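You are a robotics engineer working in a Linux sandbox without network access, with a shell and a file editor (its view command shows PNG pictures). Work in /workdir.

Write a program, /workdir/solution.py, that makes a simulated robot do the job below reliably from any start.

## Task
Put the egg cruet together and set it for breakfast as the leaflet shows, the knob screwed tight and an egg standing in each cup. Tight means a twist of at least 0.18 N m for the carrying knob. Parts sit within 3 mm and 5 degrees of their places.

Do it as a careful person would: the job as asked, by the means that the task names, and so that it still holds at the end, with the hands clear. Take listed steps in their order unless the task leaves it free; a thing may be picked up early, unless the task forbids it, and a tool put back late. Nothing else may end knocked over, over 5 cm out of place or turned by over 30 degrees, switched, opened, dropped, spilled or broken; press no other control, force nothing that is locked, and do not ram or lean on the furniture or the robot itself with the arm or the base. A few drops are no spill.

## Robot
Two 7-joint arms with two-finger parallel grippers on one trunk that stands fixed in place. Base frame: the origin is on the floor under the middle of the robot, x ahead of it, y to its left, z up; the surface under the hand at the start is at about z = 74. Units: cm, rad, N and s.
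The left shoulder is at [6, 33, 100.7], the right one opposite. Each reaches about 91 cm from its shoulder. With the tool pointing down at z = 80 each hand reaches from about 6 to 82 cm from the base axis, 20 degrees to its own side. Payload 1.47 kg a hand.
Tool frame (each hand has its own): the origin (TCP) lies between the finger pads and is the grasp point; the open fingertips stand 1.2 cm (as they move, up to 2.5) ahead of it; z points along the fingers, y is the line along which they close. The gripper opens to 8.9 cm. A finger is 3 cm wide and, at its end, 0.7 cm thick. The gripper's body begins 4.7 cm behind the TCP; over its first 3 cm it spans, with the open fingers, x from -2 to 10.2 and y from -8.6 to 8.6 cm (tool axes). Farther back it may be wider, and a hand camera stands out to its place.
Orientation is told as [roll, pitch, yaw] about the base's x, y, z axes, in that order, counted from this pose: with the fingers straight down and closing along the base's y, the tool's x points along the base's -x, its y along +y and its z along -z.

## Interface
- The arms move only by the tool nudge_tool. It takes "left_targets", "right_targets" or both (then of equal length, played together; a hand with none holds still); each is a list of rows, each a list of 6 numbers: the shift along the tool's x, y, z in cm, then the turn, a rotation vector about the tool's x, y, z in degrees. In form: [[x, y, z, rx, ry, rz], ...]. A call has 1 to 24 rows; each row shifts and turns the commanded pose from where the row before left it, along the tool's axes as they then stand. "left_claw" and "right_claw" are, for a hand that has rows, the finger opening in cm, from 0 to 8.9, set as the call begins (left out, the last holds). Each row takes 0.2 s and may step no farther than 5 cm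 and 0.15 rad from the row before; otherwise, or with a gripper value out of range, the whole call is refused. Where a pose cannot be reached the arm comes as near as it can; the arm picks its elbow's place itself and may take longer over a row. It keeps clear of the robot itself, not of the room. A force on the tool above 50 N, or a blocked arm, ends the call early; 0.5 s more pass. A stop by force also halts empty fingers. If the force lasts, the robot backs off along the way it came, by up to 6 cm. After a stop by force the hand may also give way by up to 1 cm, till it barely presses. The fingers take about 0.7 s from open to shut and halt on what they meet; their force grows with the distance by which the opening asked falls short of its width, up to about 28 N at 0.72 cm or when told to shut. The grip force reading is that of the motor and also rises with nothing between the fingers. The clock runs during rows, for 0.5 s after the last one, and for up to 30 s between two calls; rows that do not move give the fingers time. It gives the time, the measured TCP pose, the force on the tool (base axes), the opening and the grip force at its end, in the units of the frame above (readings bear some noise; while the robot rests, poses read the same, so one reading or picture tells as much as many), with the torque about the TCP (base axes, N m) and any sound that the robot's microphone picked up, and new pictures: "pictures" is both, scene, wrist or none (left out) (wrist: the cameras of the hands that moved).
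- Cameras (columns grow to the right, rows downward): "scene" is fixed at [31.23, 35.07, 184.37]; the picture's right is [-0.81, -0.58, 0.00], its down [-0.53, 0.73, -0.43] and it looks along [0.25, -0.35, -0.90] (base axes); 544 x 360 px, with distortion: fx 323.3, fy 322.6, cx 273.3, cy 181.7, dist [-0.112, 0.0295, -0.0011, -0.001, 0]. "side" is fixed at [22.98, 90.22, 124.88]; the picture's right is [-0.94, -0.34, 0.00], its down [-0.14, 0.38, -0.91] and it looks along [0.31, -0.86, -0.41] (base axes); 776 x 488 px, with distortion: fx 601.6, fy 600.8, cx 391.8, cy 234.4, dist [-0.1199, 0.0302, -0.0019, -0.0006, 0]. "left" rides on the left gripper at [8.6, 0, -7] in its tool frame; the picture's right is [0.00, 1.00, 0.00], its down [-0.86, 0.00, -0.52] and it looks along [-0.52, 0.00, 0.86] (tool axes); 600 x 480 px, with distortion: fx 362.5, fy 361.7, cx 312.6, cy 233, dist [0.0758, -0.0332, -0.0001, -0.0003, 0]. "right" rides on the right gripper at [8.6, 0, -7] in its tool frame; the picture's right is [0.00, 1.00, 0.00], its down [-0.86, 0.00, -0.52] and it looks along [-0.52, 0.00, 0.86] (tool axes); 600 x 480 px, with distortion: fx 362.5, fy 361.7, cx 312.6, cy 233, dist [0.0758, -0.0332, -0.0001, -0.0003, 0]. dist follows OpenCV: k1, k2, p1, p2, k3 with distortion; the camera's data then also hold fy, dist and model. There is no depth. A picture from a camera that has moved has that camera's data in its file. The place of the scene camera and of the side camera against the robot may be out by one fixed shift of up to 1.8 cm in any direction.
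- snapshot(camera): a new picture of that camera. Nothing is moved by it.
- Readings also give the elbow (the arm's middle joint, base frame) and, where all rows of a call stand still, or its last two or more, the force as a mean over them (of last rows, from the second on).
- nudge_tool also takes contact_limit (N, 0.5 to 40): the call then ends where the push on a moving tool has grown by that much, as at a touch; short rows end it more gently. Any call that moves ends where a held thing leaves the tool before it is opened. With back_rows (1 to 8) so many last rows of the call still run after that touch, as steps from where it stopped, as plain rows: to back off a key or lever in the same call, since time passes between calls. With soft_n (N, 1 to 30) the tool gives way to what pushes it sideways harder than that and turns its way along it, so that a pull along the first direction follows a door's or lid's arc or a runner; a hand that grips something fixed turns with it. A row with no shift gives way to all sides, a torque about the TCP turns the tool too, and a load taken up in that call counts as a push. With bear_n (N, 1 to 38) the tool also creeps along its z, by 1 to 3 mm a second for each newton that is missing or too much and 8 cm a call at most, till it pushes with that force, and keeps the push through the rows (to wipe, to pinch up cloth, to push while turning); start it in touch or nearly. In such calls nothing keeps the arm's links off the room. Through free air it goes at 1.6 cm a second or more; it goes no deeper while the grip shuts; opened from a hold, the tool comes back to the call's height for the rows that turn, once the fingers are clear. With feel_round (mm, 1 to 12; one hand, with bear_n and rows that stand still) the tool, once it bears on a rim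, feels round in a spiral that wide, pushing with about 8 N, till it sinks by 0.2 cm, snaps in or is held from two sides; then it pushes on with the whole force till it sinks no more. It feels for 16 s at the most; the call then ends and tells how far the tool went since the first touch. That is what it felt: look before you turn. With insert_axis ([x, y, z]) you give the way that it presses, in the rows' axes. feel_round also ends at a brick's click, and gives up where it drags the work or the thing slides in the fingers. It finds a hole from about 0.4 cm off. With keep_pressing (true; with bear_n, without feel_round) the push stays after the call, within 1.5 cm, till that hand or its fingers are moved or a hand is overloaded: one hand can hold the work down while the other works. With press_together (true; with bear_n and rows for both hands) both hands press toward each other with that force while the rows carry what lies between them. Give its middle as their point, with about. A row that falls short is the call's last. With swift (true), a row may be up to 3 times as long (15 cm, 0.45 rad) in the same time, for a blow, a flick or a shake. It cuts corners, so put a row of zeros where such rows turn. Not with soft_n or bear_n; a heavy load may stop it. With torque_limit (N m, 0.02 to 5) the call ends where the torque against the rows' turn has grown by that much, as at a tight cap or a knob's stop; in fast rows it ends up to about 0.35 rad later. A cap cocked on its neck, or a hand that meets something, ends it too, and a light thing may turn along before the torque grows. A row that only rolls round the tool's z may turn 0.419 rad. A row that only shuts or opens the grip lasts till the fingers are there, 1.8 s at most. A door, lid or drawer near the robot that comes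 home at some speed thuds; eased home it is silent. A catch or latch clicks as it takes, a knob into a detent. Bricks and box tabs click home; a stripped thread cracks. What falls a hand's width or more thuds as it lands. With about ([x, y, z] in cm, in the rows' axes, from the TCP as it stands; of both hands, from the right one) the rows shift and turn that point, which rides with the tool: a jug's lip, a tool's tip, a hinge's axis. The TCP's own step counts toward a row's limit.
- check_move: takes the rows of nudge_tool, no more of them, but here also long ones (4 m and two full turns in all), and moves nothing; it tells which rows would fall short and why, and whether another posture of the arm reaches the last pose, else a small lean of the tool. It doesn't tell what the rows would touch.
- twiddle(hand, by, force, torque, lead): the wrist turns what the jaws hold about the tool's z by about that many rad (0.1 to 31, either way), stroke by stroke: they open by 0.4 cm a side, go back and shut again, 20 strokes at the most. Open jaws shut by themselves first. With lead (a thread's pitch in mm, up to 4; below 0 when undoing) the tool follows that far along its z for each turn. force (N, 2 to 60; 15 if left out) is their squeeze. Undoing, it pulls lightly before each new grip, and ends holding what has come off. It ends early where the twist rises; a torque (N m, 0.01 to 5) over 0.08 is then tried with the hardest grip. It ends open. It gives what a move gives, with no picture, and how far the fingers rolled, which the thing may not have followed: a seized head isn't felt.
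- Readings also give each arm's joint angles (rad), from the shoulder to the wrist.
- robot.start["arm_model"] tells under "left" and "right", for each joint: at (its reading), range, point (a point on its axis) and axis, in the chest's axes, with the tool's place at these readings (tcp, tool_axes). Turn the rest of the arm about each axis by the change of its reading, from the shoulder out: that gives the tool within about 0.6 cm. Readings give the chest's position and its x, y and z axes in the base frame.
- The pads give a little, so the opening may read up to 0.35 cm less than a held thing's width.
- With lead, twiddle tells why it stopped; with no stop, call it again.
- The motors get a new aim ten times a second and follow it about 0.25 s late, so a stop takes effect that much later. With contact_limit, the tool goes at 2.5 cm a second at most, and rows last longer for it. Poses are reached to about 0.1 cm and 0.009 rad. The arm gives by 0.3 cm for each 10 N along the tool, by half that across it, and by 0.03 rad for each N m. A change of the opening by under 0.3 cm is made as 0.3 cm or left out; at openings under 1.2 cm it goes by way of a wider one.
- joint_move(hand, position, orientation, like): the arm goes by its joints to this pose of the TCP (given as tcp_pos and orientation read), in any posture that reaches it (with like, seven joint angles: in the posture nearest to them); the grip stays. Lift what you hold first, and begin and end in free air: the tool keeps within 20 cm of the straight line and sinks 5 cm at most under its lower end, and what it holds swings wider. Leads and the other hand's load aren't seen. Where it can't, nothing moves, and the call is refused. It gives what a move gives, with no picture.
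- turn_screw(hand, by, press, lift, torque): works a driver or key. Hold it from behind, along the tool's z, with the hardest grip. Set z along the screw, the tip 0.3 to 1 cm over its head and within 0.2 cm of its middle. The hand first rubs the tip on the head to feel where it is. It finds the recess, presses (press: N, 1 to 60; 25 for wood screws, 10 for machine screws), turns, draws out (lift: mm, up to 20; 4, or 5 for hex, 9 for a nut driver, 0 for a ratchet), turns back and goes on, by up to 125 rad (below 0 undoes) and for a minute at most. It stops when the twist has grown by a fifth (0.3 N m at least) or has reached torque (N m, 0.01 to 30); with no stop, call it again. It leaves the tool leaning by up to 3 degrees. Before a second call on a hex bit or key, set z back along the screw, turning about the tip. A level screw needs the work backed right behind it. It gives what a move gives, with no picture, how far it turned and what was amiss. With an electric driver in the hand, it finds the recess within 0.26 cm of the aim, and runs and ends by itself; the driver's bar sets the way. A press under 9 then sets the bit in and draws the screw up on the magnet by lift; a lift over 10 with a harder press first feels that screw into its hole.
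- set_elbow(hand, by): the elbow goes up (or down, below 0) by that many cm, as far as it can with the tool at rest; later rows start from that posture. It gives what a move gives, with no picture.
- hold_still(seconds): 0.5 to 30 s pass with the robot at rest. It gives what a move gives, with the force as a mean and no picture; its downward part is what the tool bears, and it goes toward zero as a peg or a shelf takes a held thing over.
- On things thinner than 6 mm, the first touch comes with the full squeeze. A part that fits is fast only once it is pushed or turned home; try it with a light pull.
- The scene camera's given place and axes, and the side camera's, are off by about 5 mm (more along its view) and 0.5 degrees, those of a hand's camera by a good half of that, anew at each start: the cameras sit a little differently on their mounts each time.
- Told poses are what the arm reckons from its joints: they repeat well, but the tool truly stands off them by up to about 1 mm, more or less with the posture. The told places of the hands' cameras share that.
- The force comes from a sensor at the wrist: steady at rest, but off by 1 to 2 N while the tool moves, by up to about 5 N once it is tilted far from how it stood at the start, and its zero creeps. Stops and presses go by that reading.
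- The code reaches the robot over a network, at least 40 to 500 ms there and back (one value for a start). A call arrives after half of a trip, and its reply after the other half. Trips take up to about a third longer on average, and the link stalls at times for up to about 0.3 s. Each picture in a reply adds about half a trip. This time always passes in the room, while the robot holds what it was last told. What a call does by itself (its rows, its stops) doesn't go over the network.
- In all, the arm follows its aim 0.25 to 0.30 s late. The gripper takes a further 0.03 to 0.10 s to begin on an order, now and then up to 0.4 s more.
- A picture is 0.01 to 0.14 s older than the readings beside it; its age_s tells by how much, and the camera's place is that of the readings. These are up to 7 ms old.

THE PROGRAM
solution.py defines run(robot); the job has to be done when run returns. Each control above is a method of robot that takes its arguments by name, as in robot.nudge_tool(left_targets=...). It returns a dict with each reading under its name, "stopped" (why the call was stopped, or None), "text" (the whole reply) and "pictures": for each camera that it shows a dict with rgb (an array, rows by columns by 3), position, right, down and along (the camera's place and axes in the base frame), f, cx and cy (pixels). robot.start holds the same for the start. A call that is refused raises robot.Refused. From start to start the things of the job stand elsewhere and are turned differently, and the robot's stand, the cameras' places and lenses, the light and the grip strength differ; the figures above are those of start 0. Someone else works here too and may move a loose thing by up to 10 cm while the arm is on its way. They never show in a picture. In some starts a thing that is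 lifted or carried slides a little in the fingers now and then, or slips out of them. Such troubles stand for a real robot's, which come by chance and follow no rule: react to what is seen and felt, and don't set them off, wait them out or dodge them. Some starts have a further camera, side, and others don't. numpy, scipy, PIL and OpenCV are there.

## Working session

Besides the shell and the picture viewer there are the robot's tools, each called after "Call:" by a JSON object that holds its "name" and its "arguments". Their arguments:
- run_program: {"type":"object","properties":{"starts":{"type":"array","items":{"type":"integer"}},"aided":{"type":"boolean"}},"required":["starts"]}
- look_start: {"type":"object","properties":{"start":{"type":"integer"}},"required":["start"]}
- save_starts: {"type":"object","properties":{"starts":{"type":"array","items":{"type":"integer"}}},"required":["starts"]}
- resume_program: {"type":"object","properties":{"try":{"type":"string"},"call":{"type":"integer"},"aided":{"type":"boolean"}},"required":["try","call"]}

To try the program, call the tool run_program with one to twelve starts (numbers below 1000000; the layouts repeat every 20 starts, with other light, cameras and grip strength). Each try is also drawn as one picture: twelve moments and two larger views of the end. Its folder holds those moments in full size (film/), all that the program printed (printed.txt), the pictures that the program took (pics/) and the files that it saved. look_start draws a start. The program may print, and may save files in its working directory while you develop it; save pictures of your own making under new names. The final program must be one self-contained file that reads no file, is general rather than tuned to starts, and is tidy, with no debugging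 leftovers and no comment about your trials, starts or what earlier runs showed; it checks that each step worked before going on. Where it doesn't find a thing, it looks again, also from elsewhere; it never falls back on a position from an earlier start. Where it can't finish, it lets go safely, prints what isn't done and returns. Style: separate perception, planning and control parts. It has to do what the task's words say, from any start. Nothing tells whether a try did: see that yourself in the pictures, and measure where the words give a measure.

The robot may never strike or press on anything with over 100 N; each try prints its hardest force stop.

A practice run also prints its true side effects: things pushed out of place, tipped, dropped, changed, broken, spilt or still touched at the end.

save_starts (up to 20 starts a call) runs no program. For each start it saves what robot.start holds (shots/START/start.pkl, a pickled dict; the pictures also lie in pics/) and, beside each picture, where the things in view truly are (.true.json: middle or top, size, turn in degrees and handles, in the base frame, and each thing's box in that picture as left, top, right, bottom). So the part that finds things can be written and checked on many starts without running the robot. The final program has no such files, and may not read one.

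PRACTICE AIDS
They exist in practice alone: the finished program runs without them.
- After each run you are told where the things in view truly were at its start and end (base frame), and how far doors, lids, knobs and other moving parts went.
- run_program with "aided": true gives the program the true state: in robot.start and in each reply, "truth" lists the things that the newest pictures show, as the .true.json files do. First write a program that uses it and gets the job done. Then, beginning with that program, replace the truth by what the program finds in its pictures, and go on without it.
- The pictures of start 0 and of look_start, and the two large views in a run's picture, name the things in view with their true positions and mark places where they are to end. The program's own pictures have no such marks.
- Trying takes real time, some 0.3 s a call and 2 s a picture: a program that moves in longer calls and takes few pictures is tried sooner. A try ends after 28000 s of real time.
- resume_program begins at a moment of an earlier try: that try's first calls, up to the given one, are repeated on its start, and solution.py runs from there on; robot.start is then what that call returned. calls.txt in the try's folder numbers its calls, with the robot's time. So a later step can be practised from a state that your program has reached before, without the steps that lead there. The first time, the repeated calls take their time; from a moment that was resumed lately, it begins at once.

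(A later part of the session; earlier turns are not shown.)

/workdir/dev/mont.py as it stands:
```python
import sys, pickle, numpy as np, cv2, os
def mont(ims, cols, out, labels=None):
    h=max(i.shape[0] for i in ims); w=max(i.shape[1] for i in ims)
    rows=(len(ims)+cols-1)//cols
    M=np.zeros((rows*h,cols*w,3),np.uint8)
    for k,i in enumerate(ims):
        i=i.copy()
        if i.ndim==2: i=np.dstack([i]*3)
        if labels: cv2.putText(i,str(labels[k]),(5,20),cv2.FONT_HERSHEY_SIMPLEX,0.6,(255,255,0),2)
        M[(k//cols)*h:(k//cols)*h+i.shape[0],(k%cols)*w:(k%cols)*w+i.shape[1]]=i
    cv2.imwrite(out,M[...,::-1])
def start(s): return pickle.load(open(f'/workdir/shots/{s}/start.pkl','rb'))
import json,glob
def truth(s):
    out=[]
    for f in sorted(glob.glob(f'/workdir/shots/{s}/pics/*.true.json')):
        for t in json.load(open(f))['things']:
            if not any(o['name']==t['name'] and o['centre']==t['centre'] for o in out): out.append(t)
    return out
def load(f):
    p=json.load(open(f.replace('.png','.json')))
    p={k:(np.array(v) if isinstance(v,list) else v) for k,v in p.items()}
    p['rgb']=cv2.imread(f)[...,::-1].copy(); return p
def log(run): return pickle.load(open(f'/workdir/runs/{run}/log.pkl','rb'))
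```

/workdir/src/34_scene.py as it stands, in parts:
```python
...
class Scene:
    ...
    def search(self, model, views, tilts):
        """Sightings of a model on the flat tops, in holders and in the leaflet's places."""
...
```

View /workdir/runs/019_start10/film.png

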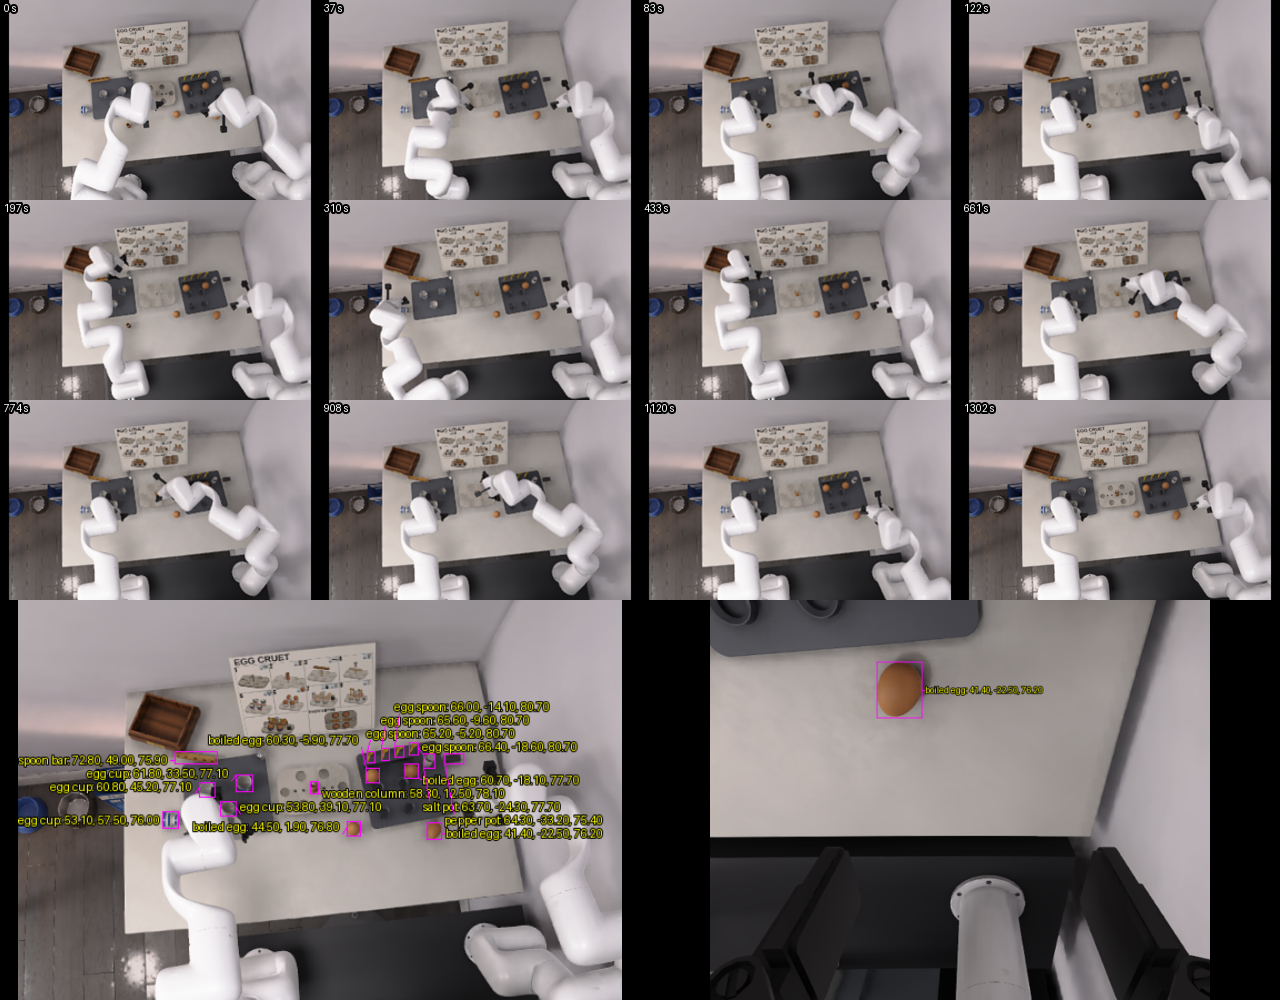

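```bash
cd /workdir; for s in 16 17 11; do echo "== $s"; grep -n "TROUBLE\|SLIP\|REFUSED\|nudged\|no route\|review" runs/019_start$s/log.txt | cut -d: -f2- | cut -c1-200; done; python dev/sm.py 019 16 | cut -c1-260 | tail -32
```

```text
== 16
[323 782 82] TROUBLE the egg is no longer where it was
[461 1086 147] TROUBLE the egg doesn't go into its place
[550 1259 175] TROUBLE the fingers didn't close on the egg as they should
[627 1408 203] TROUBLE the fingers didn't close on the egg as they should
[764 1709 272] REFUSED joint_move it found no way there; nothing moved [ 59.4 -15.5 102.9] [ 0.68  0.62  0.02  1.92 -0.1  -0.88  0.04] from [0.36 0.4  0.04 1.81 0.17 0.3  0.41]
[765 1713 272] nudged instead [-0.03 -0.06 -0.07] [ 0.04 -0.   -0.04  0.    0.01 -0.    0.01]
[890 1981 327] SLIP 4.10 0.61 [47.53 14.48 82.67]
[890 1981 327] TROUBLE the egg slipped out of the fingers
== 17
[692 1727 134] TROUBLE the spoon is no longer where it was
[766 1883 136] TROUBLE the spoon is no longer where it was
[840 2036 138] TROUBLE the spoon is no longer where it was
[933 2241 141] TROUBLE the spoon can't be made out in the hand
[1018 2419 148] TROUBLE the fingers met something on the way to the spoon
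[1126 2676 176] TROUBLE the fingers didn't close on the spoon as they should
[1287 3018 185] review spoon 2 True
== 11
[113 217 36] REFUSED joint_move it found no way there; nothing moved [23.  23.6 95.9] [ 1.46  0.11 -0.17  2.17 -1.5   0.31  0.34] from [ 0.88  0.17 -0.08  2.15 -0.58  0.4   0.97]
[114 222 36] nudged instead [ 1.34 -0.41 -0.1 ] [-0.31  0.01  0.29 -0.01  0.    0.02  0.04]
[117 225 36] REFUSED joint_move it found no way there; nothing moved [23.3 23.6 92.9] [ 1.27  0.18  0.05  2.13 -1.04  0.39 -0.15] from [ 1.28  0.48 -0.05  1.93 -1.25  0.28  0.04]
[118 227 36] nudged instead [ 0.79  0.91 -1.28] [-0.01  0.06 -0.01 -0.04 -0.05 -0.02  0.05]
[124 237 38] no route right [1.15 0.47 0.02 1.94 1.29 0.26 0.74] [ 0.09 -0.47  0.    2.33 -0.    1.28  0.09] [ 40.   -30.   102.26]
[124 237 38] TROUBLE there is no clear way
[231 433 42] TROUBLE the column doesn't go into its place
[453 1005 67] TROUBLE the cup is not where it was
=== start 16 
  column@79: L0>0 l-0.00 d(0.07,0.1) 
  spoon bar@107: L5>0@t999 <askew 2.59 [0.27 1.61 7.31] q 0.75 1.00 0.8 [77.06 34.66 80.41] t2 h-142 ERR [0.06 0.06 0.> <free_hand there is no way to put the spoon bar down> L0>0 l0.02 d(0.04,0.1) 
  knob@156: L15>15@t0 l-0.20 L1>0 l0.78 p0.77 f(-0.12,0.02,0.37) tw15.0 tw15.0 tw8.0 d(0.04,0.1) 
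  cup 1@208: L8>7 l0.09 d(0.08,0.1) 
  cup 2@233: L8>8 l0.05 d(0.04,0.1) 
  cup 3@262: L15>15 l0.06 d(0.06,0.1) 
  cup 4@289: L0>0 l0.12 d(0.07,0.1) 
  egg 1@320: R8>7 !!@323 the egg is no longer where it was; <gone []> R7>7 l0.13 d(0.05,1.3) 
  egg 2@427: L10>15 l0.72 p0.72 l0.72 p0.71 l0.70 p0.69 !!@461 the egg doesn't go into its place; <way down [ 56.97 -16.88 78. ] t0 h37 0.43> l-0.33 <gone []> L26>0 <width 5.26> !!@550 the fingers didn't close on the egg as they should; <gone []> R15>15 <width
  egg 3@812: R42>45@t0 SLID@825(0.28,1) l0.39 R6>0 l0.07 d(0.10,0.2) 
  egg 4@861: R15>2@t88 l0.06 R49>45@t0 !!@890 the egg slipped out of the fingers; <gone []> R50>45@t0 SLID@973(0.14,1) l0.34 R6>0 l0.11 d(0.08,1.3) 
  salt pot@1009: R1>0@t90 l0.03 L44>45 l0.73 p0.73 f(-0.17,-0.13,-0.03) d(0.07,0.1) 
  pepper pot@1065: R28>0@t999 <askew 2.92 [0.15 0.86 0.86] q 0.65 1.00 0.7 [ 81.2 -28.88 80.16] t90 h-1 ERR [-0. 0.12 -0.> <way down [48.41 16.18 75.43] t90 h45 0.50> l-0.21 L44>45@t0 l-0.01 R0>0 l0.73 p0.72 f(-0.09,-0.10,0.09) d(0.02,0.1) 
  spoon 1@1144: R7>8 l-0.18 d(0.18,2.5) 
  spoon 2@1178: R15>15 l-0.07 d(0.10,4.1) 
  spoon 3@1213: R1>0 l-0.09 d(0.19,1.6) 
  spoon 4@1242: R23>23 l-0.09 d(0.20,2.9) END 1309 calls 2768s cpu 370
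```

```bash
cd /workdir; W=200 dev/lg 019_start16 107 135 | grep -v "confirm\|found \|drift\|base" | head -20; echo; W=200 dev/lg 019_start16 415 812 | grep -v "confirm\|found \|drift\| base \|>> " | head -70
```

```text
107 locate spoon bar [77.07 34.73 75.21] t0 h-129 q 0.74 1.00 2.0 ERR [0.17 0.13 -0.19] tt 0
107 plan spoon bar ['L:2.7(t5>0)@t999 fetch']
112 ready [-0.09 -0.1 0.] q 0.81 1.00 1.0 opening 5.44
116 askew 2.59 [0.27 1.61 7.31] q 0.75 1.00 0.8 [77.06 34.66 80.41] t2 h-142 ERR [0.06 0.06 0.01] tt 1
116 free_hand there is no way to put the spoon bar down
128 locate spoon bar [49.12 14.94 74.48] t0 h-109 q 0.85 1.00 2.0 ERR [0.02 0.14 -0.02] tt 0
128 plan spoon bar ['L:0.0+0.5+1.3(t0>0)']
131 ready [0.05 0.01 -0.] q 0.84 0.68 1.0 opening 5.00
134 held 2.56 [0.01 -0.03 0.] q 0.83 0.20 0.8 ERR [0.07 0.16 0.03] tt 0

420 locate egg [68.18 -0.87 79.69] t1 h-2 q 0.87 0.91 1.1 ERR [0.08 0.13 -0.01] tt 0
420 deviation egg 1 [0.05 1.26 1.26] [0.04 -0.01 0.03]
427 locate egg [50.53 -5.57 75.65] t25 h-130 q 0.47 0.91 2.0 ERR [0.33 -0.17 -0.55] tt 86
427 plan egg 2 ['L:0.6+0.3+2.0(t10>15)']
431 ready [-0.1 -0.26 0.] q 0.32 0.94 1.0 opening 6.60
434 held 4.64 [0.16 0.11 0.03] q 0.19 0.95 1.0 ERR [0.24 -0.19 -0.58] tt 88
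442 aim ERR [0.41 0.41 -0.48] tt 107
445 lowered [-0.04 -0.01 0.72] [0.4 0.2 1.5] 4.64
446 pushed [0.05 -0.06 0.72] [0.9 1.1 5.7]
449 aim ERR [0.36 0.48 -0.44] tt 106
452 lowered [-0.03 0.01 0.72] [0.7 0.2 0.7] 4.64
453 pushed [0.03 -0.01 0.71] [1.3 1. 5.3]
456 aim ERR [0.34 0.48 -0.39] tt 106
459 lowered [0.03 -0.04 0.7] [0.3 0.5 1.] 4.64
460 pushed [0.02 -0.05 0.69] [0.2 1. 5.1]
461 TROUBLE the egg doesn't go into its place
461 way down [56.97 -16.88 78.] t0 h37 0.43
467 aim ERR [0.33 -0.34 -0.43] tt 106
469 lowered [-0.05 -0.08 -0.33] [0.3 0.3 2.] 4.64
472 LOOK AGAIN
538 locate egg [57.49 -16.94 77.8] t26 h82 q 0.63 0.92 2.0 ERR [0.29 -0.04 0.1] tt 88
538 gone []
542 locate egg [57.53 -16.94 77.83] t26 h76 q 0.64 0.91 2.0 ERR [0.33 -0.04 0.13] tt 88
542 plan egg 2 ['L:0.0+0.5+1.3(t26>0)']
546 ready [0.3 -0.11 -0.] q 0.32 0.81 1.0 opening 6.60
548 width 5.26
550 TROUBLE the fingers didn't close on the egg as they should
551 LOOK AGAIN
617 locate egg [58.01 -17.21 78.07] t30 h46 q 0.65 0.94 2.0 ERR [0.51 -0.11 0.27] tt 101
617 gone []
621 locate egg [58.03 -17.2 78.11] t30 h45 q 0.66 0.92 2.0 ERR [0.53 -0.1 0.31] tt 101
621 plan egg 2 ['R:2.6+0.1+1.1(t15>15)']
623 ready [0.14 -0.02 -0.] q 0.27 0.98 1.0 opening 6.55
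625 width 4.82
627 TROUBLE the fingers didn't close on the egg as they should
628 LOOK AGAIN
698 locate egg [57.33 -16.94 77.55] t42 h-2 q 0.42 0.95 2.0 ERR [-0.37 0.36 -0.25] tt 112
698 gone []
705 locate egg [57.69 -17.17 77.86] t58 h-39 q 0.64 0.97 2.0 ERR [-0.01 0.13 0.06] tt 112
705 plan egg 2 ['R:0.0+0.8+0.5(t28>30)@t0', 'L:0.6+0.4+2.0(t15>15)']
711 ready [0.12 -0.03 0.] q 0.54 0.97 1.0 opening 6.60
714 held 4.10 [0.13 0.02 0.07] q 0.40 0.99 0.8 ERR [0.05 0.16 0.05] tt 112
719 follow egg [-0.49 0.12 0.34 0.5 -0.03 -0.11] [-1.32 -11.04 0.7] q 0.47 0.85 still 0.23 was 0.41 SLID
719 aim ERR [0.09 0.09 0.01] tt 170
719 way down [56.97 -16.88 78.] t0 h37 0.19
721 follow egg [0.05 0.07 -0.03 -0.04 -0.02 0.] [-0.88 0.94 0.27] q 0.47 0.87 still 0.42 was 0.47 
721 aim ERR [0.14 0.13 0.01] tt 161
723 lowered [0.13 -0.02 -0.13] [1.5 -1.2 -0.1] 4.10
730 locate egg [57.23 -16.87 77.65] t164 h2 q 0.84 0.92 2.0 ERR [0.13 0.13 -0.05] tt 164
730 plan egg 2 ['R:0.0+1.3+0.7(t35>47)@t88', 'L:0.5+0.4+1.3(t28>60)@t0', 'L:0.6+0.4+2.0(t15>15)']
732 ready [-0.09 0.03 0.] q 0.85 0.97 0.8 opening 6.60
735 held 4.10 [-0.01 0.02 -0.] q 0.60 1.00 0.6 ERR [0.02 0.16 -0.09] tt 164
741 follow egg [-0.03 0.01 0.03 0.05 -0.02 -0.06] [0.24 1.21 -0.24] q 0.91 0.83 still 0.89 was 0.77 
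741 aim ERR [0.06 0.12 -0.11] tt 88
743 lowered [0.05 0.02 -0.16] [-0.6 0. -0.1] 4.10
753 locate egg [48.59 16.4 76.05] t93 h45 q 0.92 0.93 2.0 ERR [0.09 0.2 -0.05] tt 94
753 plan egg 2 ['L:0.5+0.5+1.3(t33>60)@t0', 'L:0.6+0.4+2.0(t15>15)']
757 ready [-0.07 -0.05 0.] q 0.92 0.93 1.0 opening 6.60
760 held 4.10 [0.03 -0.03 -0.02] q 0.72 0.98 0.8 ERR [-0.02 0.13 -0.04] tt 94
765 nudged instead [-0.03 -0.06 -0.07] [0.04 -0. -0.04 0. 0.01 -0. 0.01]
767 follow egg [-0.25 -0. 0.31 -0.35 0.01 0.14] [0.07 1.99 0.12] q 0.86 0.78 still 0.33 was 0.73 SLID
767 aim ERR [-0.02 0.18 0.1] tt 1
769 lowered [0.13 0.01 0.33] [2.9 -0.1 1.] 4.10
782 locate egg [57.51 -16.99 77.98] t7 h-71 q 0.95 0.95 2.0 ERR [0.11 0.11 0.08] tt 7
782 plan egg 2 ['R:2.6+0.2+1.1(t8>15)']
787 ready [-0.01 0.02 0.] q 0.94 0.90 1.0 opening 6.55
790 held 4.03 [-0. -0.01 -0.] q 0.77 0.75 0.8 ERR [0.1 0.09 0.08] tt 7
796 follow egg [-0.01 -0. 0.12 -0.21 -0.02 0.07] [-0.15 2.11 -0.03] q 0.82 0.82 still 0.79 was 0.87 
796 aim ERR [0.09 0.12 0.06] tt 1
799 lowered [-0.05 0.01 0.11] [-0.4 -0.4 0.3] 4.03
```

```bash
cd /workdir; W=190 dev/lg 019_start17 680 1292 | grep -v "confirm\|drift\| base \|>> \|LOOK\|tour a" | head -80
```

```text
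682 locate spoon [62.77 1.76 80.68] t1 h145 q 0.68 0.91 1.5 ERR [-0.13 -0.14 -0.02] tt 0
682 deviation spoon 3 [0.17 0.88 1.56] [-0.15 -0.04 -0.06]
688 locate spoon [73.84 -10.59 80.66] t1 h-170 q 0.69 1.00 1.6 ERR [-0.06 -0.09 -0.04] tt 0
688 plan spoon 4 ['R:2.0+1.0+4.1(t30>30)']
692 ready [0.11 0.18 -0.] q 0.18 1.00 0.8 opening 3.10
692 TROUBLE the spoon is no longer where it was
756 gone []
761 locate spoon [73.84 -10.57 80.72] t1 h176 q 0.73 1.00 1.6 ERR [-0.06 -0.07 0.02] tt 0
761 plan spoon 4 ['R:2.0+1.3+4.1(t30>30)']
766 ready [0.11 0.16 -0.] q 0.20 1.00 0.8 opening 3.10
766 TROUBLE the spoon is no longer where it was
830 gone []
835 locate spoon [73.83 -10.57 80.67] t1 h169 q 0.73 1.00 1.6 ERR [-0.07 -0.07 -0.03] tt 0
835 plan spoon 4 ['R:2.0+1.3+4.1(t30>30)']
840 ready [0.08 0.07 0.] q 0.21 1.00 0.8 opening 3.10
840 TROUBLE the spoon is no longer where it was
904 gone []
909 locate spoon [73.84 -10.56 80.68] t1 h177 q 0.73 1.00 1.6 ERR [-0.06 -0.06 -0.02] tt 0
909 plan spoon 4 ['R:2.0+1.3+4.1(t30>30)']
914 ready [0.08 0.15 -0.] q 0.34 1.00 1.0 opening 3.10
917 held 0.68 [0. -0. 0.] q 0.28 0.69 0.3 ERR [-0.09 0.1 -0.05] tt 0
921 follow spoon [0.68 0.04 -0.5 0.88 -0.03 -0.39] [-0.52 -1.15 0.22] q 0.41 0.41 still 0.20 was 0.52 SLID
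921 aim ERR [-0.04 0.54 0.69] tt 0
921 way down [73.92 -10.46 80.59] t0 h-3 0.52
926 follow spoon [-0.02 0.13 0.03 -0.02 -0.01 0.03] [-0.81 -0.01 0.] q 0.65 0.50 still 0.22 was 0.41 SLID
926 aim ERR [0.55 -0.24 0.7] tt 1
928 lowered [0.03 0.15 3.84] [0.8 -0.5 -0.4] 0.68
929 pushed [0.13 0.09 3.84] [0.4 -0.6 6.1]
930 felt [0.41 0.11 3.72] [0.4 0.2 5.]
933 follow spoon [-1.71 0.07 0.55 -0.72 -0.07 1.21] [-0.52 -5.84 -0.43] q 0.32 0.51 still 0.12 was 0.65 SLID
933 aim ERR [0.74 -0.1 0.56] tt 3
933 TROUBLE the spoon can't be made out in the hand
933 way down [73.92 -10.46 80.59] t0 h-3 0.58
935 follow spoon [-1.55 0.07 0.14 -0.48 0.01 0.86] [-0.29 -6.31 -0.12] q 0.32 0.75 still 0.12 was 0.65 SLID
935 aim ERR [0.73 -0.1 0.56] tt 3
935 free_hand the spoon can't be made out in the hand
1007 locate spoon [49.61 -6.15 80.82] t7 h143 q 0.15 0.08 2.0 ERR [-2.89 -0.05 6.42] tt 90
1007 gone [('spoon', '[47.62 -5.97 80.43] t0 h-169')]
1013 locate spoon [52.4 -6.17 74.44] t89 h12 q 0.76 0.99 2.0 ERR [-0.1 -0.07 0.04] tt 90
1013 plan spoon 4 ['L:2.0+1.3+0.0(t7>2)@t88', 'R:2.5+1.5+1.3(t43>45)@t0', 'R:2.0+0.4+4.1(t30>30)']
1016 ready [0.02 -0.06 -0.] q 0.75 0.99 1.0 opening 1.90
1017 met [-0. 0.06 0.42] [1.2 1.7 0.7]
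1018 TROUBLE the fingers met something on the way to the spoon
1081 gone []
1086 locate spoon [52.37 -6.27 74.31] t88 h13 q 0.63 0.94 2.0 ERR [-0.13 -0.17 -0.09] tt 90
1086 plan spoon 4 ['R:1.8(t0>0)@t999 fetch']
1089 ready [-0.01 0.09 0.] q 0.81 0.99 1.0 opening 1.48
1093 askew 0.68 [0.36 1.5 4.87] q 0.85 0.64 0.4 [52.42 -6.22 79.57] t89 h11 ERR [-0.08 -0.12 0.27] tt 90
1093 free_hand there is no way to put the spoon down
1103 locate spoon [46. -6.01 74.35] t89 h11 q 0.83 0.95 2.0 ERR [-0.1 -0.21 0.05] tt 90
1103 plan spoon 4 ['R:1.7(t0>0)@t999 fetch']
1105 ready [-0.02 0.05 0.] q 0.76 0.96 1.0 opening 3.21
1109 askew 0.65 [0.32 2.53 5.23] q 0.84 0.63 0.4 [46.05 -6.03 79.64] t89 h13 ERR [-0.05 -0.13 0.34] tt 90
1109 free_hand there is no way to put the spoon down
1119 locate spoon [45.81 -6.04 74.37] t89 h13 q 0.83 0.95 2.0 ERR [-0.09 -0.14 0.07] tt 90
1119 plan spoon 4 ['L:1.6(t0>0)@t999 fetch']
1122 ready [0.01 0.03 0.] q 0.78 1.00 1.0 opening 3.13
1124 width 0.00
1126 TROUBLE the fingers didn't close on the spoon as they should
1189 gone []
1193 locate spoon [45.85 -6.28 74.36] t89 h13 q 0.83 0.95 2.0 ERR [-0.15 -0.18 -0.04] tt 90
1193 plan spoon 4 ['R:2.5+1.1+3.0(t14>75)@t0', 'R:2.0+1.4+4.1(t30>30)']
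1195 ready [0.03 0. 0.] q 0.81 0.99 1.0 opening 3.10
1198 held 0.68 [-0. 0. -0.] q 0.49 0.75 0.6 ERR [-0.14 -0.15 -0.03] tt 90
1204 follow spoon [0.01 -0. 0.04 -0. 0.01 -0.01] [0.03 0.25 0.05] q 0.82 0.54 still 0.79 was 0.74 
1204 aim ERR [-0.1 -0.04 -0.05] tt 1
1206 lowered [0.05 0.03 0.15] [0.4 -0.1 -0.5] 0.65
1218 locate spoon [73.97 -19.52 80.68] t1 h2 q 0.73 1.00 1.6 ERR [-0.13 -0.12 -0.02] tt 2
1218 plan spoon 4 ['R:2.0+1.3+4.1(t30>30)']
1220 ready [0.1 0.09 -0.] q 0.37 1.00 0.8 opening 3.10
1223 held 0.43 [-0. -0. -0.] q 0.06 0.33 0.1 ERR [-0.1 -0.13 0.02] tt 3
1227 aim ERR [-0.1 -0.09 0.02] tt 3
1230 lowered [-0.05 -0.02 -0.03] [0.3 -0.4 -0.6] 0.43
1241 locate spoon [62.57 13.54 80.72] t3 h123 q 0.68 0.88 1.5 ERR [-0.23 -0.06 0.02] tt 3
1241 deviation spoon 4 [0.18 3.02 3.5] [-0.13 0.13 -0.03]
1287 locate spoon [62.75 10.68 80.68] t0 h100 q 0.64 0.84 1.5 ERR [-0.15 -0.12 -0.02] tt 0
1287 deviation spoon 2 [0.18 0.24 3.51] [-0.06 -0.15 -0.07]
1287 review spoon 2 True
1292 end maxrss MB 366
```

```bash
cd /workdir; W=190 dev/lg 019_start11 76 560 | grep -v "confirm\|drift\| base \|LOOK\|tour a" | head -64
```

```text
83 locate knob [58.69 28.2 76.5] t84 h-82 q 0.44 1.00 2.0 
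88 locate knob [51.11 -20.59 77.24] t148 h30 q 0.20 1.00 1.7 
97 locate knob [58.75 26.8 77.9] t174 h27 q 0.23 1.00 2.0 
104 locate knob [57.96 16.24 78.84] t0 h-34 q 0.21 1.00 2.0 
111 locate knob [61.38 -11.28 77.29] t150 h-152 q 0.22 0.94 1.7 
113 REFUSED joint_move it found no way there; nothing moved [23. 23.6 95.9] [1.46 0.11 -0.17 2.17 -1.5 0.31 0.34] from [0.88 0.17 -0.08 2.15 -0.58 0.4 0.97]
114 nudged instead [1.34 -0.41 -0.1] [-0.31 0.01 0.29 -0.01 0. 0.02 0.04]
117 REFUSED joint_move it found no way there; nothing moved [23.3 23.6 92.9] [1.27 0.18 0.05 2.13 -1.04 0.39 -0.15] from [1.28 0.48 -0.05 1.93 -1.25 0.28 0.04]
118 nudged instead [0.79 0.91 -1.28] [-0.01 0.06 -0.01 -0.04 -0.05 -0.02 0.05]
124 locate column [31.7 32.57 76.71] t0 h-76 q 0.75 0.85 2.0 ERR [-0.3 0.07 0.31] tt 0
124 plan column ['L:0.0+0.3+0.6(t30>30)']
124 no route right [1.15 0.47 0.02 1.94 1.29 0.26 0.74] [0.09 -0.47 0. 2.33 -0. 1.28 0.09] [40. -30. 102.26]
124 TROUBLE there is no clear way
188 gone []
193 locate column [31.89 32.55 76.71] t0 h67 q 0.72 1.00 2.0 ERR [-0.11 0.05 0.31] tt 0
193 plan column ['L:0.0+0.3+0.6(t30>30)']
196 ready [0.01 -0.04 0.] q 0.76 1.00 1.0 opening 4.80
199 held 2.41 [0.03 0.02 -0.02] q 0.72 0.91 0.9 ERR [-0.04 -0.02 0.3] tt 0
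203 follow column [0. 0.01 0.08 -0.11 -0. 0.15] [-0.09 1.55 0.06] q 0.80 0.87 still 0.83 was 0.75 
203 aim ERR [-0.18 -0.09 0.19] tt 0
205 lowered [-0.04 -0. 5.] [0.9 -0.2 -1.3] 2.41
206 pushed [0.01 -0.03 4.24] [2.5 -1. 1.8]
207 lowered [0.01 -0.03 3.08] [3.5 -1.1 -2.4] 2.41
208 pushed [-0.01 -0.04 2.49] [2.8 -1.6 1.7]
209 lowered [-0.03 -0.04 1.14] [4.6 -2.3 -2.] 2.41
210 pushed [-0.03 -0.01 0.6] [2.9 -1.5 2.1]
213 follow column [0.02 -0.02 0.07 -0.11 0. 0.15] [0.22 1.74 -0.12] q 0.80 0.89 still 0.82 was 0.75 
213 aim ERR [-0.2 -0.03 0.27] tt 0
215 lowered [0.04 0.03 5.51] [0.9 -0.4 -0.2] 2.41
216 pushed [0.04 -0. 4.55] [0. -0.4 -0.3]
217 lowered [0.05 -0.02 2.98] [0.7 -1.1 -1.] 2.41
218 pushed [0.05 -0. 2.04] [0. -0.8 0.]
219 lowered [0.04 -0. 1.47] [1.3 -1.8 -1.1] 2.41
220 pushed [0.09 0.02 0.84] [1.9 -2.1 1.2]
223 follow column [0.06 -0.01 0.04 -0.11 0. 0.14] [0.11 2.28 -0.05] q 0.81 0.87 still 0.81 was 0.75 
223 aim ERR [-0.21 -0.07 0.25] tt 1
225 lowered [0.01 0.03 4.84] [0.3 -0.8 -0.6] 2.41
226 pushed [-0.01 0.01 3.83] [2.5 -2. 0.7]
227 lowered [-0.01 -0.02 3.22] [0.9 -1. -1.1] 2.41
228 pushed [0.05 0. 2.53] [1.5 -2.5 1.1]
229 lowered [-0.01 -0.01 1.41] [2.8 -2.6 -1.9] 2.41
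230 pushed [0.01 0. 0.76] [1.8 -2.5 1.2]
231 TROUBLE the column doesn't go into its place
231 way down [43.15 21.13 76.71] t0 h0 0.30
234 follow column [0.15 0.02 -0.12 -0.1 -0.01 0.03] [-0.3 3.44 0.19] q 0.67 0.87 still 0.66 was 0.75 
234 aim ERR [-0.09 -0.04 0.23] tt 1
236 lowered [-0.04 -0.04 -0.01] [0.2 -0.1 -0.1] 2.41
302 gone []
307 locate column [42.93 21.11 76.71] t0 h-147 q 0.78 0.85 2.0 ERR [-0.27 0.11 0.31] tt 0
307 plan column ['L:0.0+0.0+0.2(t7>7)']
311 ready [0.15 -0.06 -0.] q 0.71 1.00 1.0 opening 4.80
314 held 2.35 [0.01 0.01 -0.] q 0.57 1.00 0.9 ERR [-0.11 -0.01 0.35] tt 0
317 follow column [0.01 0.02 -0. 0. -0.01 -0.] [-0.28 0.04 0.04] q 0.73 0.87 still 0.71 was 0.64 
317 aim ERR [-0.11 0.02 0.29] tt 0
320 lowered [0.05 0. 0.06] [0.3 -0.1 0.3] 2.35
328 locate column [57.71 7.97 78.39] t0 h76 q 0.72 0.98 1.6 ERR [-0.29 0.07 0.29] tt 0
328 deviation column [0.08 0.01 0.01] [-0.07 0.05 -0.]
334 locate spoon bar [71.33 50.51 75.47] t7 h89 q 0.86 1.00 2.0 ERR [-0.27 0.01 0.17] tt 7
334 plan spoon bar ['L:0.0+1.6+1.3(t7>0)']
337 ready [0.08 -0.12 0.] q 0.85 1.00 1.0 opening 5.00
340 held 2.55 [0.15 -0.01 -0.02] q 0.64 1.00 0.8 ERR [-0.16 -0.06 0.15] tt 7
344 follow spoon bar [0.03 0.03 -0.08 0.02 0.03 -0.08] [-0.2 0.45 -0.08] q 0.83 0.78 still 0.72 was 0.80 
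344 aim ERR [-0.12 -0. 0.15] tt 0
346 lowered [0.07 0.03 -0.07] [-0.1 0.1 0.3] 2.55
```

```bash
cd /workdir; grep -h "calib" runs/018_*/log.txt runs/019_*/log.txt | cut -c1-150; grep -h "locate knob" runs/019_start11/log.txt | cut -c1-130 | tail -4; cd dev; python - <<'EOF'
exec(open('/workdir/dev/lib.py').read())
print([[round(float(t['centre'][2]),2) for t in truth(s) if 'spoon' in t['name'] and 'bar' not in t['name']][:1] for s in range(20)])
print([sorted({t['name'] for t in truth(0)})])
EOF
```

```text
[25 41 1] calib left 6 [ 0.1   0.28 -0.4 ] [-0.34  0.06  0.04] [63.34  2.61 75.68] [ 0.05  0.01 -0.17]
[59 94 2] calib right 6 [-0.2  -0.13 -0.07] [-0.03 -0.37  0.02] [63.41  2.57 75.71] [ 0.03 -0.01 -0.03]
[25 44 1] calib left 6 [-0.17 -0.25  0.1 ] [-0.02  0.23 -0.15] [58.55 12.55 75.7 ] [ 0.01 -0.04 -0.04]
[60 100 2] calib right 6 [-0.04  0.01 -0.44] [ 0.01  0.22 -0.01] [58.42 12.55 75.71] [ 0.04 -0.03  0.07]
[25 43 1] calib left 6 [-0.   -0.07 -0.59] [-0.41  0.06 -0.1 ] [58.13  7.63 75.97] [-0.01 -0.01 -0.26]
[61 98 2] calib right 6 [-0.02  0.03  0.16] [-0.2   0.07 -0.12] [58.52  7.59 75.75] [ 0.03 -0.04 -0.14]
[25 44 1] calib left 6 [-0.25  0.07 -0.01] [-0.11  0.16  0.17] [58.26  2.63 75.76] [-0.02  0.    0.14]
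[60 100 2] calib right 6 [-0.05 -0.25 -0.35] [-0.15 -0.26 -0.09] [58.29  2.49 75.69] [-0.02  0.05  0.03]
[25 41 1] calib left 6 [ 0.18 -0.07 -0.46] [-0.1  -0.16 -0.18] [63.47  2.66 75.64] [0.07 0.01 0.04]
[59 91 2] calib right 6 [-0.16 -0.08 -0.04] [-0.15 -0.11  0.19] [63.48  2.55 75.68] [0.05 0.   0.05]
[25 49 1] calib left 6 [ 0.05 -0.16 -0.15] [-0.1   0.27  0.09] [63.34  7.41 75.71] [ 0.01 -0.01  0.13]
[60 115 2] calib right 6 [ 0.15 -0.19 -0.22] [0.14 0.17 0.01] [63.41  7.52 75.74] [ 0.   -0.04  0.02]
[25 40 1] calib left 6 [-0.07  0.17 -0.23] [-0.16 -0.08  0.06] [63.5  2.5 75.7] [-0.04  0.01  0.08]
[59 90 2] calib right 6 [ 0.1  -0.32 -0.36] [-0.01 -0.23 -0.09] [63.38  2.5  75.68] [-0.06 -0.    0.03]
[26 43 1] calib left 6 [-0.07 -0.05 -0.69] [-0.12  0.01 -0.04] [63.46  2.61 75.78] [ 0.04 -0.01  0.03]
[60 95 2] calib right 6 [-0.21  0.29  0.29] [-0.21 -0.06  0.01] [63.46  2.49 75.75] [ 0.03 -0.02 -0.07]
[25 44 1] calib left 6 [-0.07 -0.08  0.13] [-0.07  0.09 -0.2 ] [63.47  2.48 75.74] [ 0.02 -0.02 -0.17]
[59 100 2] calib right 6 [-0.1  -0.06 -0.73] [-0.06 -0.06 -0.12] [63.36  2.48 75.67] [ 0.03  0.03 -0.06]
[24 40 1] calib left 6 [-0.04 -0.35 -0.23] [-0.33  0.17  0.01] [63.47  7.48 75.69] [-0.02  0.04 -0.02]
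[59 91 2] calib right 6 [-0.03 -0.03  0.43] [-0.33 -0.01  0.38] [63.27  7.4  75.73] [-0.06  0.07  0.25]
[24 45 1] calib left 6 [ 0.24 -0.   -0.61] [ 0.17 -0.01  0.01] [58.42  7.43 75.68] [ 0.02 -0.01  0.11]
[60 107 2] calib right 6 [ 0.2  -0.09 -0.36] [-0.17  0.19 -0.03] [58.4   7.56 75.71] [ 0.06 -0.03  0.01]
[25 45 1] calib left 6 [-0.27 -0.29  0.36] [-0.15 -0.08 -0.01] [58.44 -2.61 75.73] [-0.05  0.01 -0.02]
[59 103 2] calib right 6 [ 0.08 -0.15 -0.51] [-0.3  -0.15 -0.1 ] [58.56 -2.42 75.71] [ 0.04 -0.01 -0.04]
[25 44 1] calib left 6 [-0.17 -0.26  0.08] [-0.05  0.24 -0.18] [58.54 12.54 75.71] [ 0.02 -0.05  0.01]
[60 99 2] calib right 6 [-0.04  0.03 -0.42] [ 0.04  0.21 -0.02] [58.42 12.55 75.69] [ 0.05 -0.03  0.08]
[25 43 1] calib left 6 [-0.   -0.09 -0.56] [-0.41  0.05 -0.07] [58.15  7.63 75.94] [-0.   -0.01 -0.27]
[61 97 2] calib right 6 [-0.03  0.05  0.16] [-0.19  0.07 -0.12] [58.51  7.59 75.76] [ 0.03 -0.04 -0.13]
[25 41 1] calib left 6 [ 0.19 -0.06 -0.48] [-0.1  -0.21 -0.15] [63.47  2.67 75.67] [0.06 0.01 0.01]
[59 91 2] calib right 6 [-0.14 -0.08 -0.09] [-0.23 -0.17  0.21] [63.46  2.54 75.74] [ 0.11 -0.01  0.03]
[25 49 1] calib left 6 [ 0.05 -0.15 -0.14] [-0.08  0.27  0.09] [63.33  7.39 75.7 ] [ 0.02 -0.01  0.14]
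[60 114 2] calib right 6 [ 0.14 -0.19 -0.2 ] [0.17 0.17 0.01] [63.43  7.52 75.72] [-0.   -0.04  0.02]
[24 45 1] calib left 6 [ 0.25  0.   -0.63] [ 0.18 -0.03  0.02] [58.42  7.43 75.7 ] [ 0.02 -0.01  0.1 ]
[60 105 2] calib right 6 [ 0.21 -0.08 -0.39] [-0.15  0.19 -0.02] [58.39  7.55 75.74] [ 0.05 -0.03 -0.01]
[111 214 36] locate knob [ 61.38 -11.28  77.29] t150 h-152 q 0.22 0.94 1.7 
[357 666 48] locate knob [58.82 28.11 76.59] t86 h-83 q 0.49 1.00 2.0 
[382 715 51] locate knob [42.96  3.62 77.02] t2 h-36 q 0.66 1.00 2.0 
[402 901 53] locate knob [57.73  7.89 84.54] t1 h-13 q 0.67 0.95 1.8 
[[80.7], [80.7], [80.7], [80.7], [80.7], [80.7], [80.7], [80.7], [80.7], [80.7], [80.7], [80.7], [80.7], [80.7], [80.7], [80.7], [80.7], [80.7], [80.7], [80.7]]
[['boiled egg', 'egg cup', 'egg spoon', 'pepper pot', 'salt pot', 'spoon bar', 'wooden column']]
```

```bash
cd /workdir; python - <<'EOF'
import glob,re,collections
W=collections.defaultdict(list); Q=collections.defaultdict(list); R=collections.defaultdict(list)
for f in glob.glob('runs/01[789]_*/log.txt'):
    name=None
    for l in open(f):
        m=re.search(r'\] plan (\w+)( bar| pot)?',l)
        if m: name=m.group(1)+(m.group(2) or '')
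        m=re.search(r'\] held ([\d.]+) ',l)
        if m: W[name].append(float(m.group(1)))
        m=re.search(r'\] ready .* q ([\d.]+) ([\d.]+) ([\d.]+)',l)
        if m: R[name].append(round(float(m.group(1))*(0.3+0.7*float(m.group(2))),2))
        m=re.search(r'\] locate (\w+( bar)?) .* q ([\d.]+) ([\d.]+) ([\d.]+)',l)
        if m: Q[m.group(1)].append(round(float(m.group(3))*(0.3+0.7*float(m.group(4))),2))
for k,v in W.items(): v=sorted(v); print('W',k,len(v),v[:3],v[len(v)//2],v[-5:])
for k,v in Q.items(): v=sorted(v); print('Q',k,len(v),v[:14],v[len(v)//2])
for k,v in R.items(): v=sorted(v); print('R',k,len(v),v[:10],v[len(v)//2])
EOF
```

```text
W column 21 [2.31, 2.31, 2.31] 2.37 [2.41, 2.41, 2.41, 2.41, 2.42]
W spoon bar 16 [2.55, 2.55, 2.55] 2.57 [2.59, 2.59, 2.6, 2.6, 2.6]
W knob 30 [2.75, 2.75, 2.76] 2.81 [2.85, 2.85, 2.86, 2.86, 2.86]
W cup 56 [3.26, 4.71, 4.71] 4.83 [4.88, 4.9, 4.9, 4.9, 4.9]
W egg 74 [4.03, 4.03, 4.07] 4.11 [4.22, 4.22, 4.22, 4.22, 4.64]
W salt pot 16 [2.84, 2.84, 2.86] 2.88 [2.88, 2.88, 2.89, 2.89, 2.92]
W pepper pot 14 [2.83, 2.84, 2.85] 2.88 [2.89, 2.89, 2.89, 2.89, 2.89]
W spoon 53 [0.43, 0.43, 0.43] 0.44 [0.61, 0.68, 0.68, 0.68, 0.68]
Q column 40 [0.63, 0.65, 0.67, 0.67, 0.69, 0.69, 0.7, 0.7, 0.7, 0.71, 0.71, 0.71, 0.71, 0.72] 0.73
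Q spoon bar 49 [0.26, 0.69, 0.7, 0.71, 0.72, 0.72, 0.72, 0.72, 0.73, 0.74, 0.74, 0.75, 0.75, 0.75] 0.79
Q knob 96 [0.11, 0.13, 0.15, 0.15, 0.19, 0.19, 0.19, 0.19, 0.19, 0.19, 0.2, 0.2, 0.2, 0.2] 0.45
Q cup 119 [0.05, 0.06, 0.06, 0.07, 0.07, 0.08, 0.5, 0.52, 0.53, 0.54, 0.59, 0.59, 0.6, 0.6] 0.71
Q egg 142 [0.04, 0.04, 0.24, 0.4, 0.41, 0.44, 0.59, 0.6, 0.62, 0.62, 0.63, 0.67, 0.74, 0.74] 0.87
Q pot 64 [0.22, 0.22, 0.29, 0.35, 0.42, 0.42, 0.44, 0.46, 0.49, 0.53, 0.54, 0.54, 0.55, 0.57] 0.63
Q spoon 110 [0.04, 0.05, 0.05, 0.5, 0.52, 0.52, 0.53, 0.53, 0.53, 0.54, 0.55, 0.55, 0.55, 0.57] 0.68
R column 21 [0.59, 0.6, 0.61, 0.62, 0.62, 0.62, 0.63, 0.63, 0.64, 0.65] 0.67
R spoon bar 21 [0.65, 0.79, 0.8, 0.81, 0.81, 0.81, 0.82, 0.82, 0.83, 0.84] 0.84
R knob 31 [0.37, 0.4, 0.43, 0.45, 0.45, 0.46, 0.46, 0.47, 0.47, 0.47] 0.52
R cup 58 [0.51, 0.53, 0.55, 0.57, 0.58, 0.58, 0.58, 0.58, 0.59, 0.6] 0.68
R egg 79 [0.01, 0.27, 0.28, 0.31, 0.52, 0.53, 0.63, 0.74, 0.77, 0.8] 0.89
R salt pot 16 [0.42, 0.6, 0.61, 0.63, 0.66, 0.68, 0.68, 0.68, 0.69, 0.71] 0.69
R pepper pot 17 [0.49, 0.52, 0.55, 0.58, 0.59, 0.59, 0.59, 0.6, 0.6, 0.61] 0.6
R spoon 62 [0.18, 0.2, 0.21, 0.24, 0.31, 0.34, 0.37, 0.42, 0.42, 0.43] 0.57
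```

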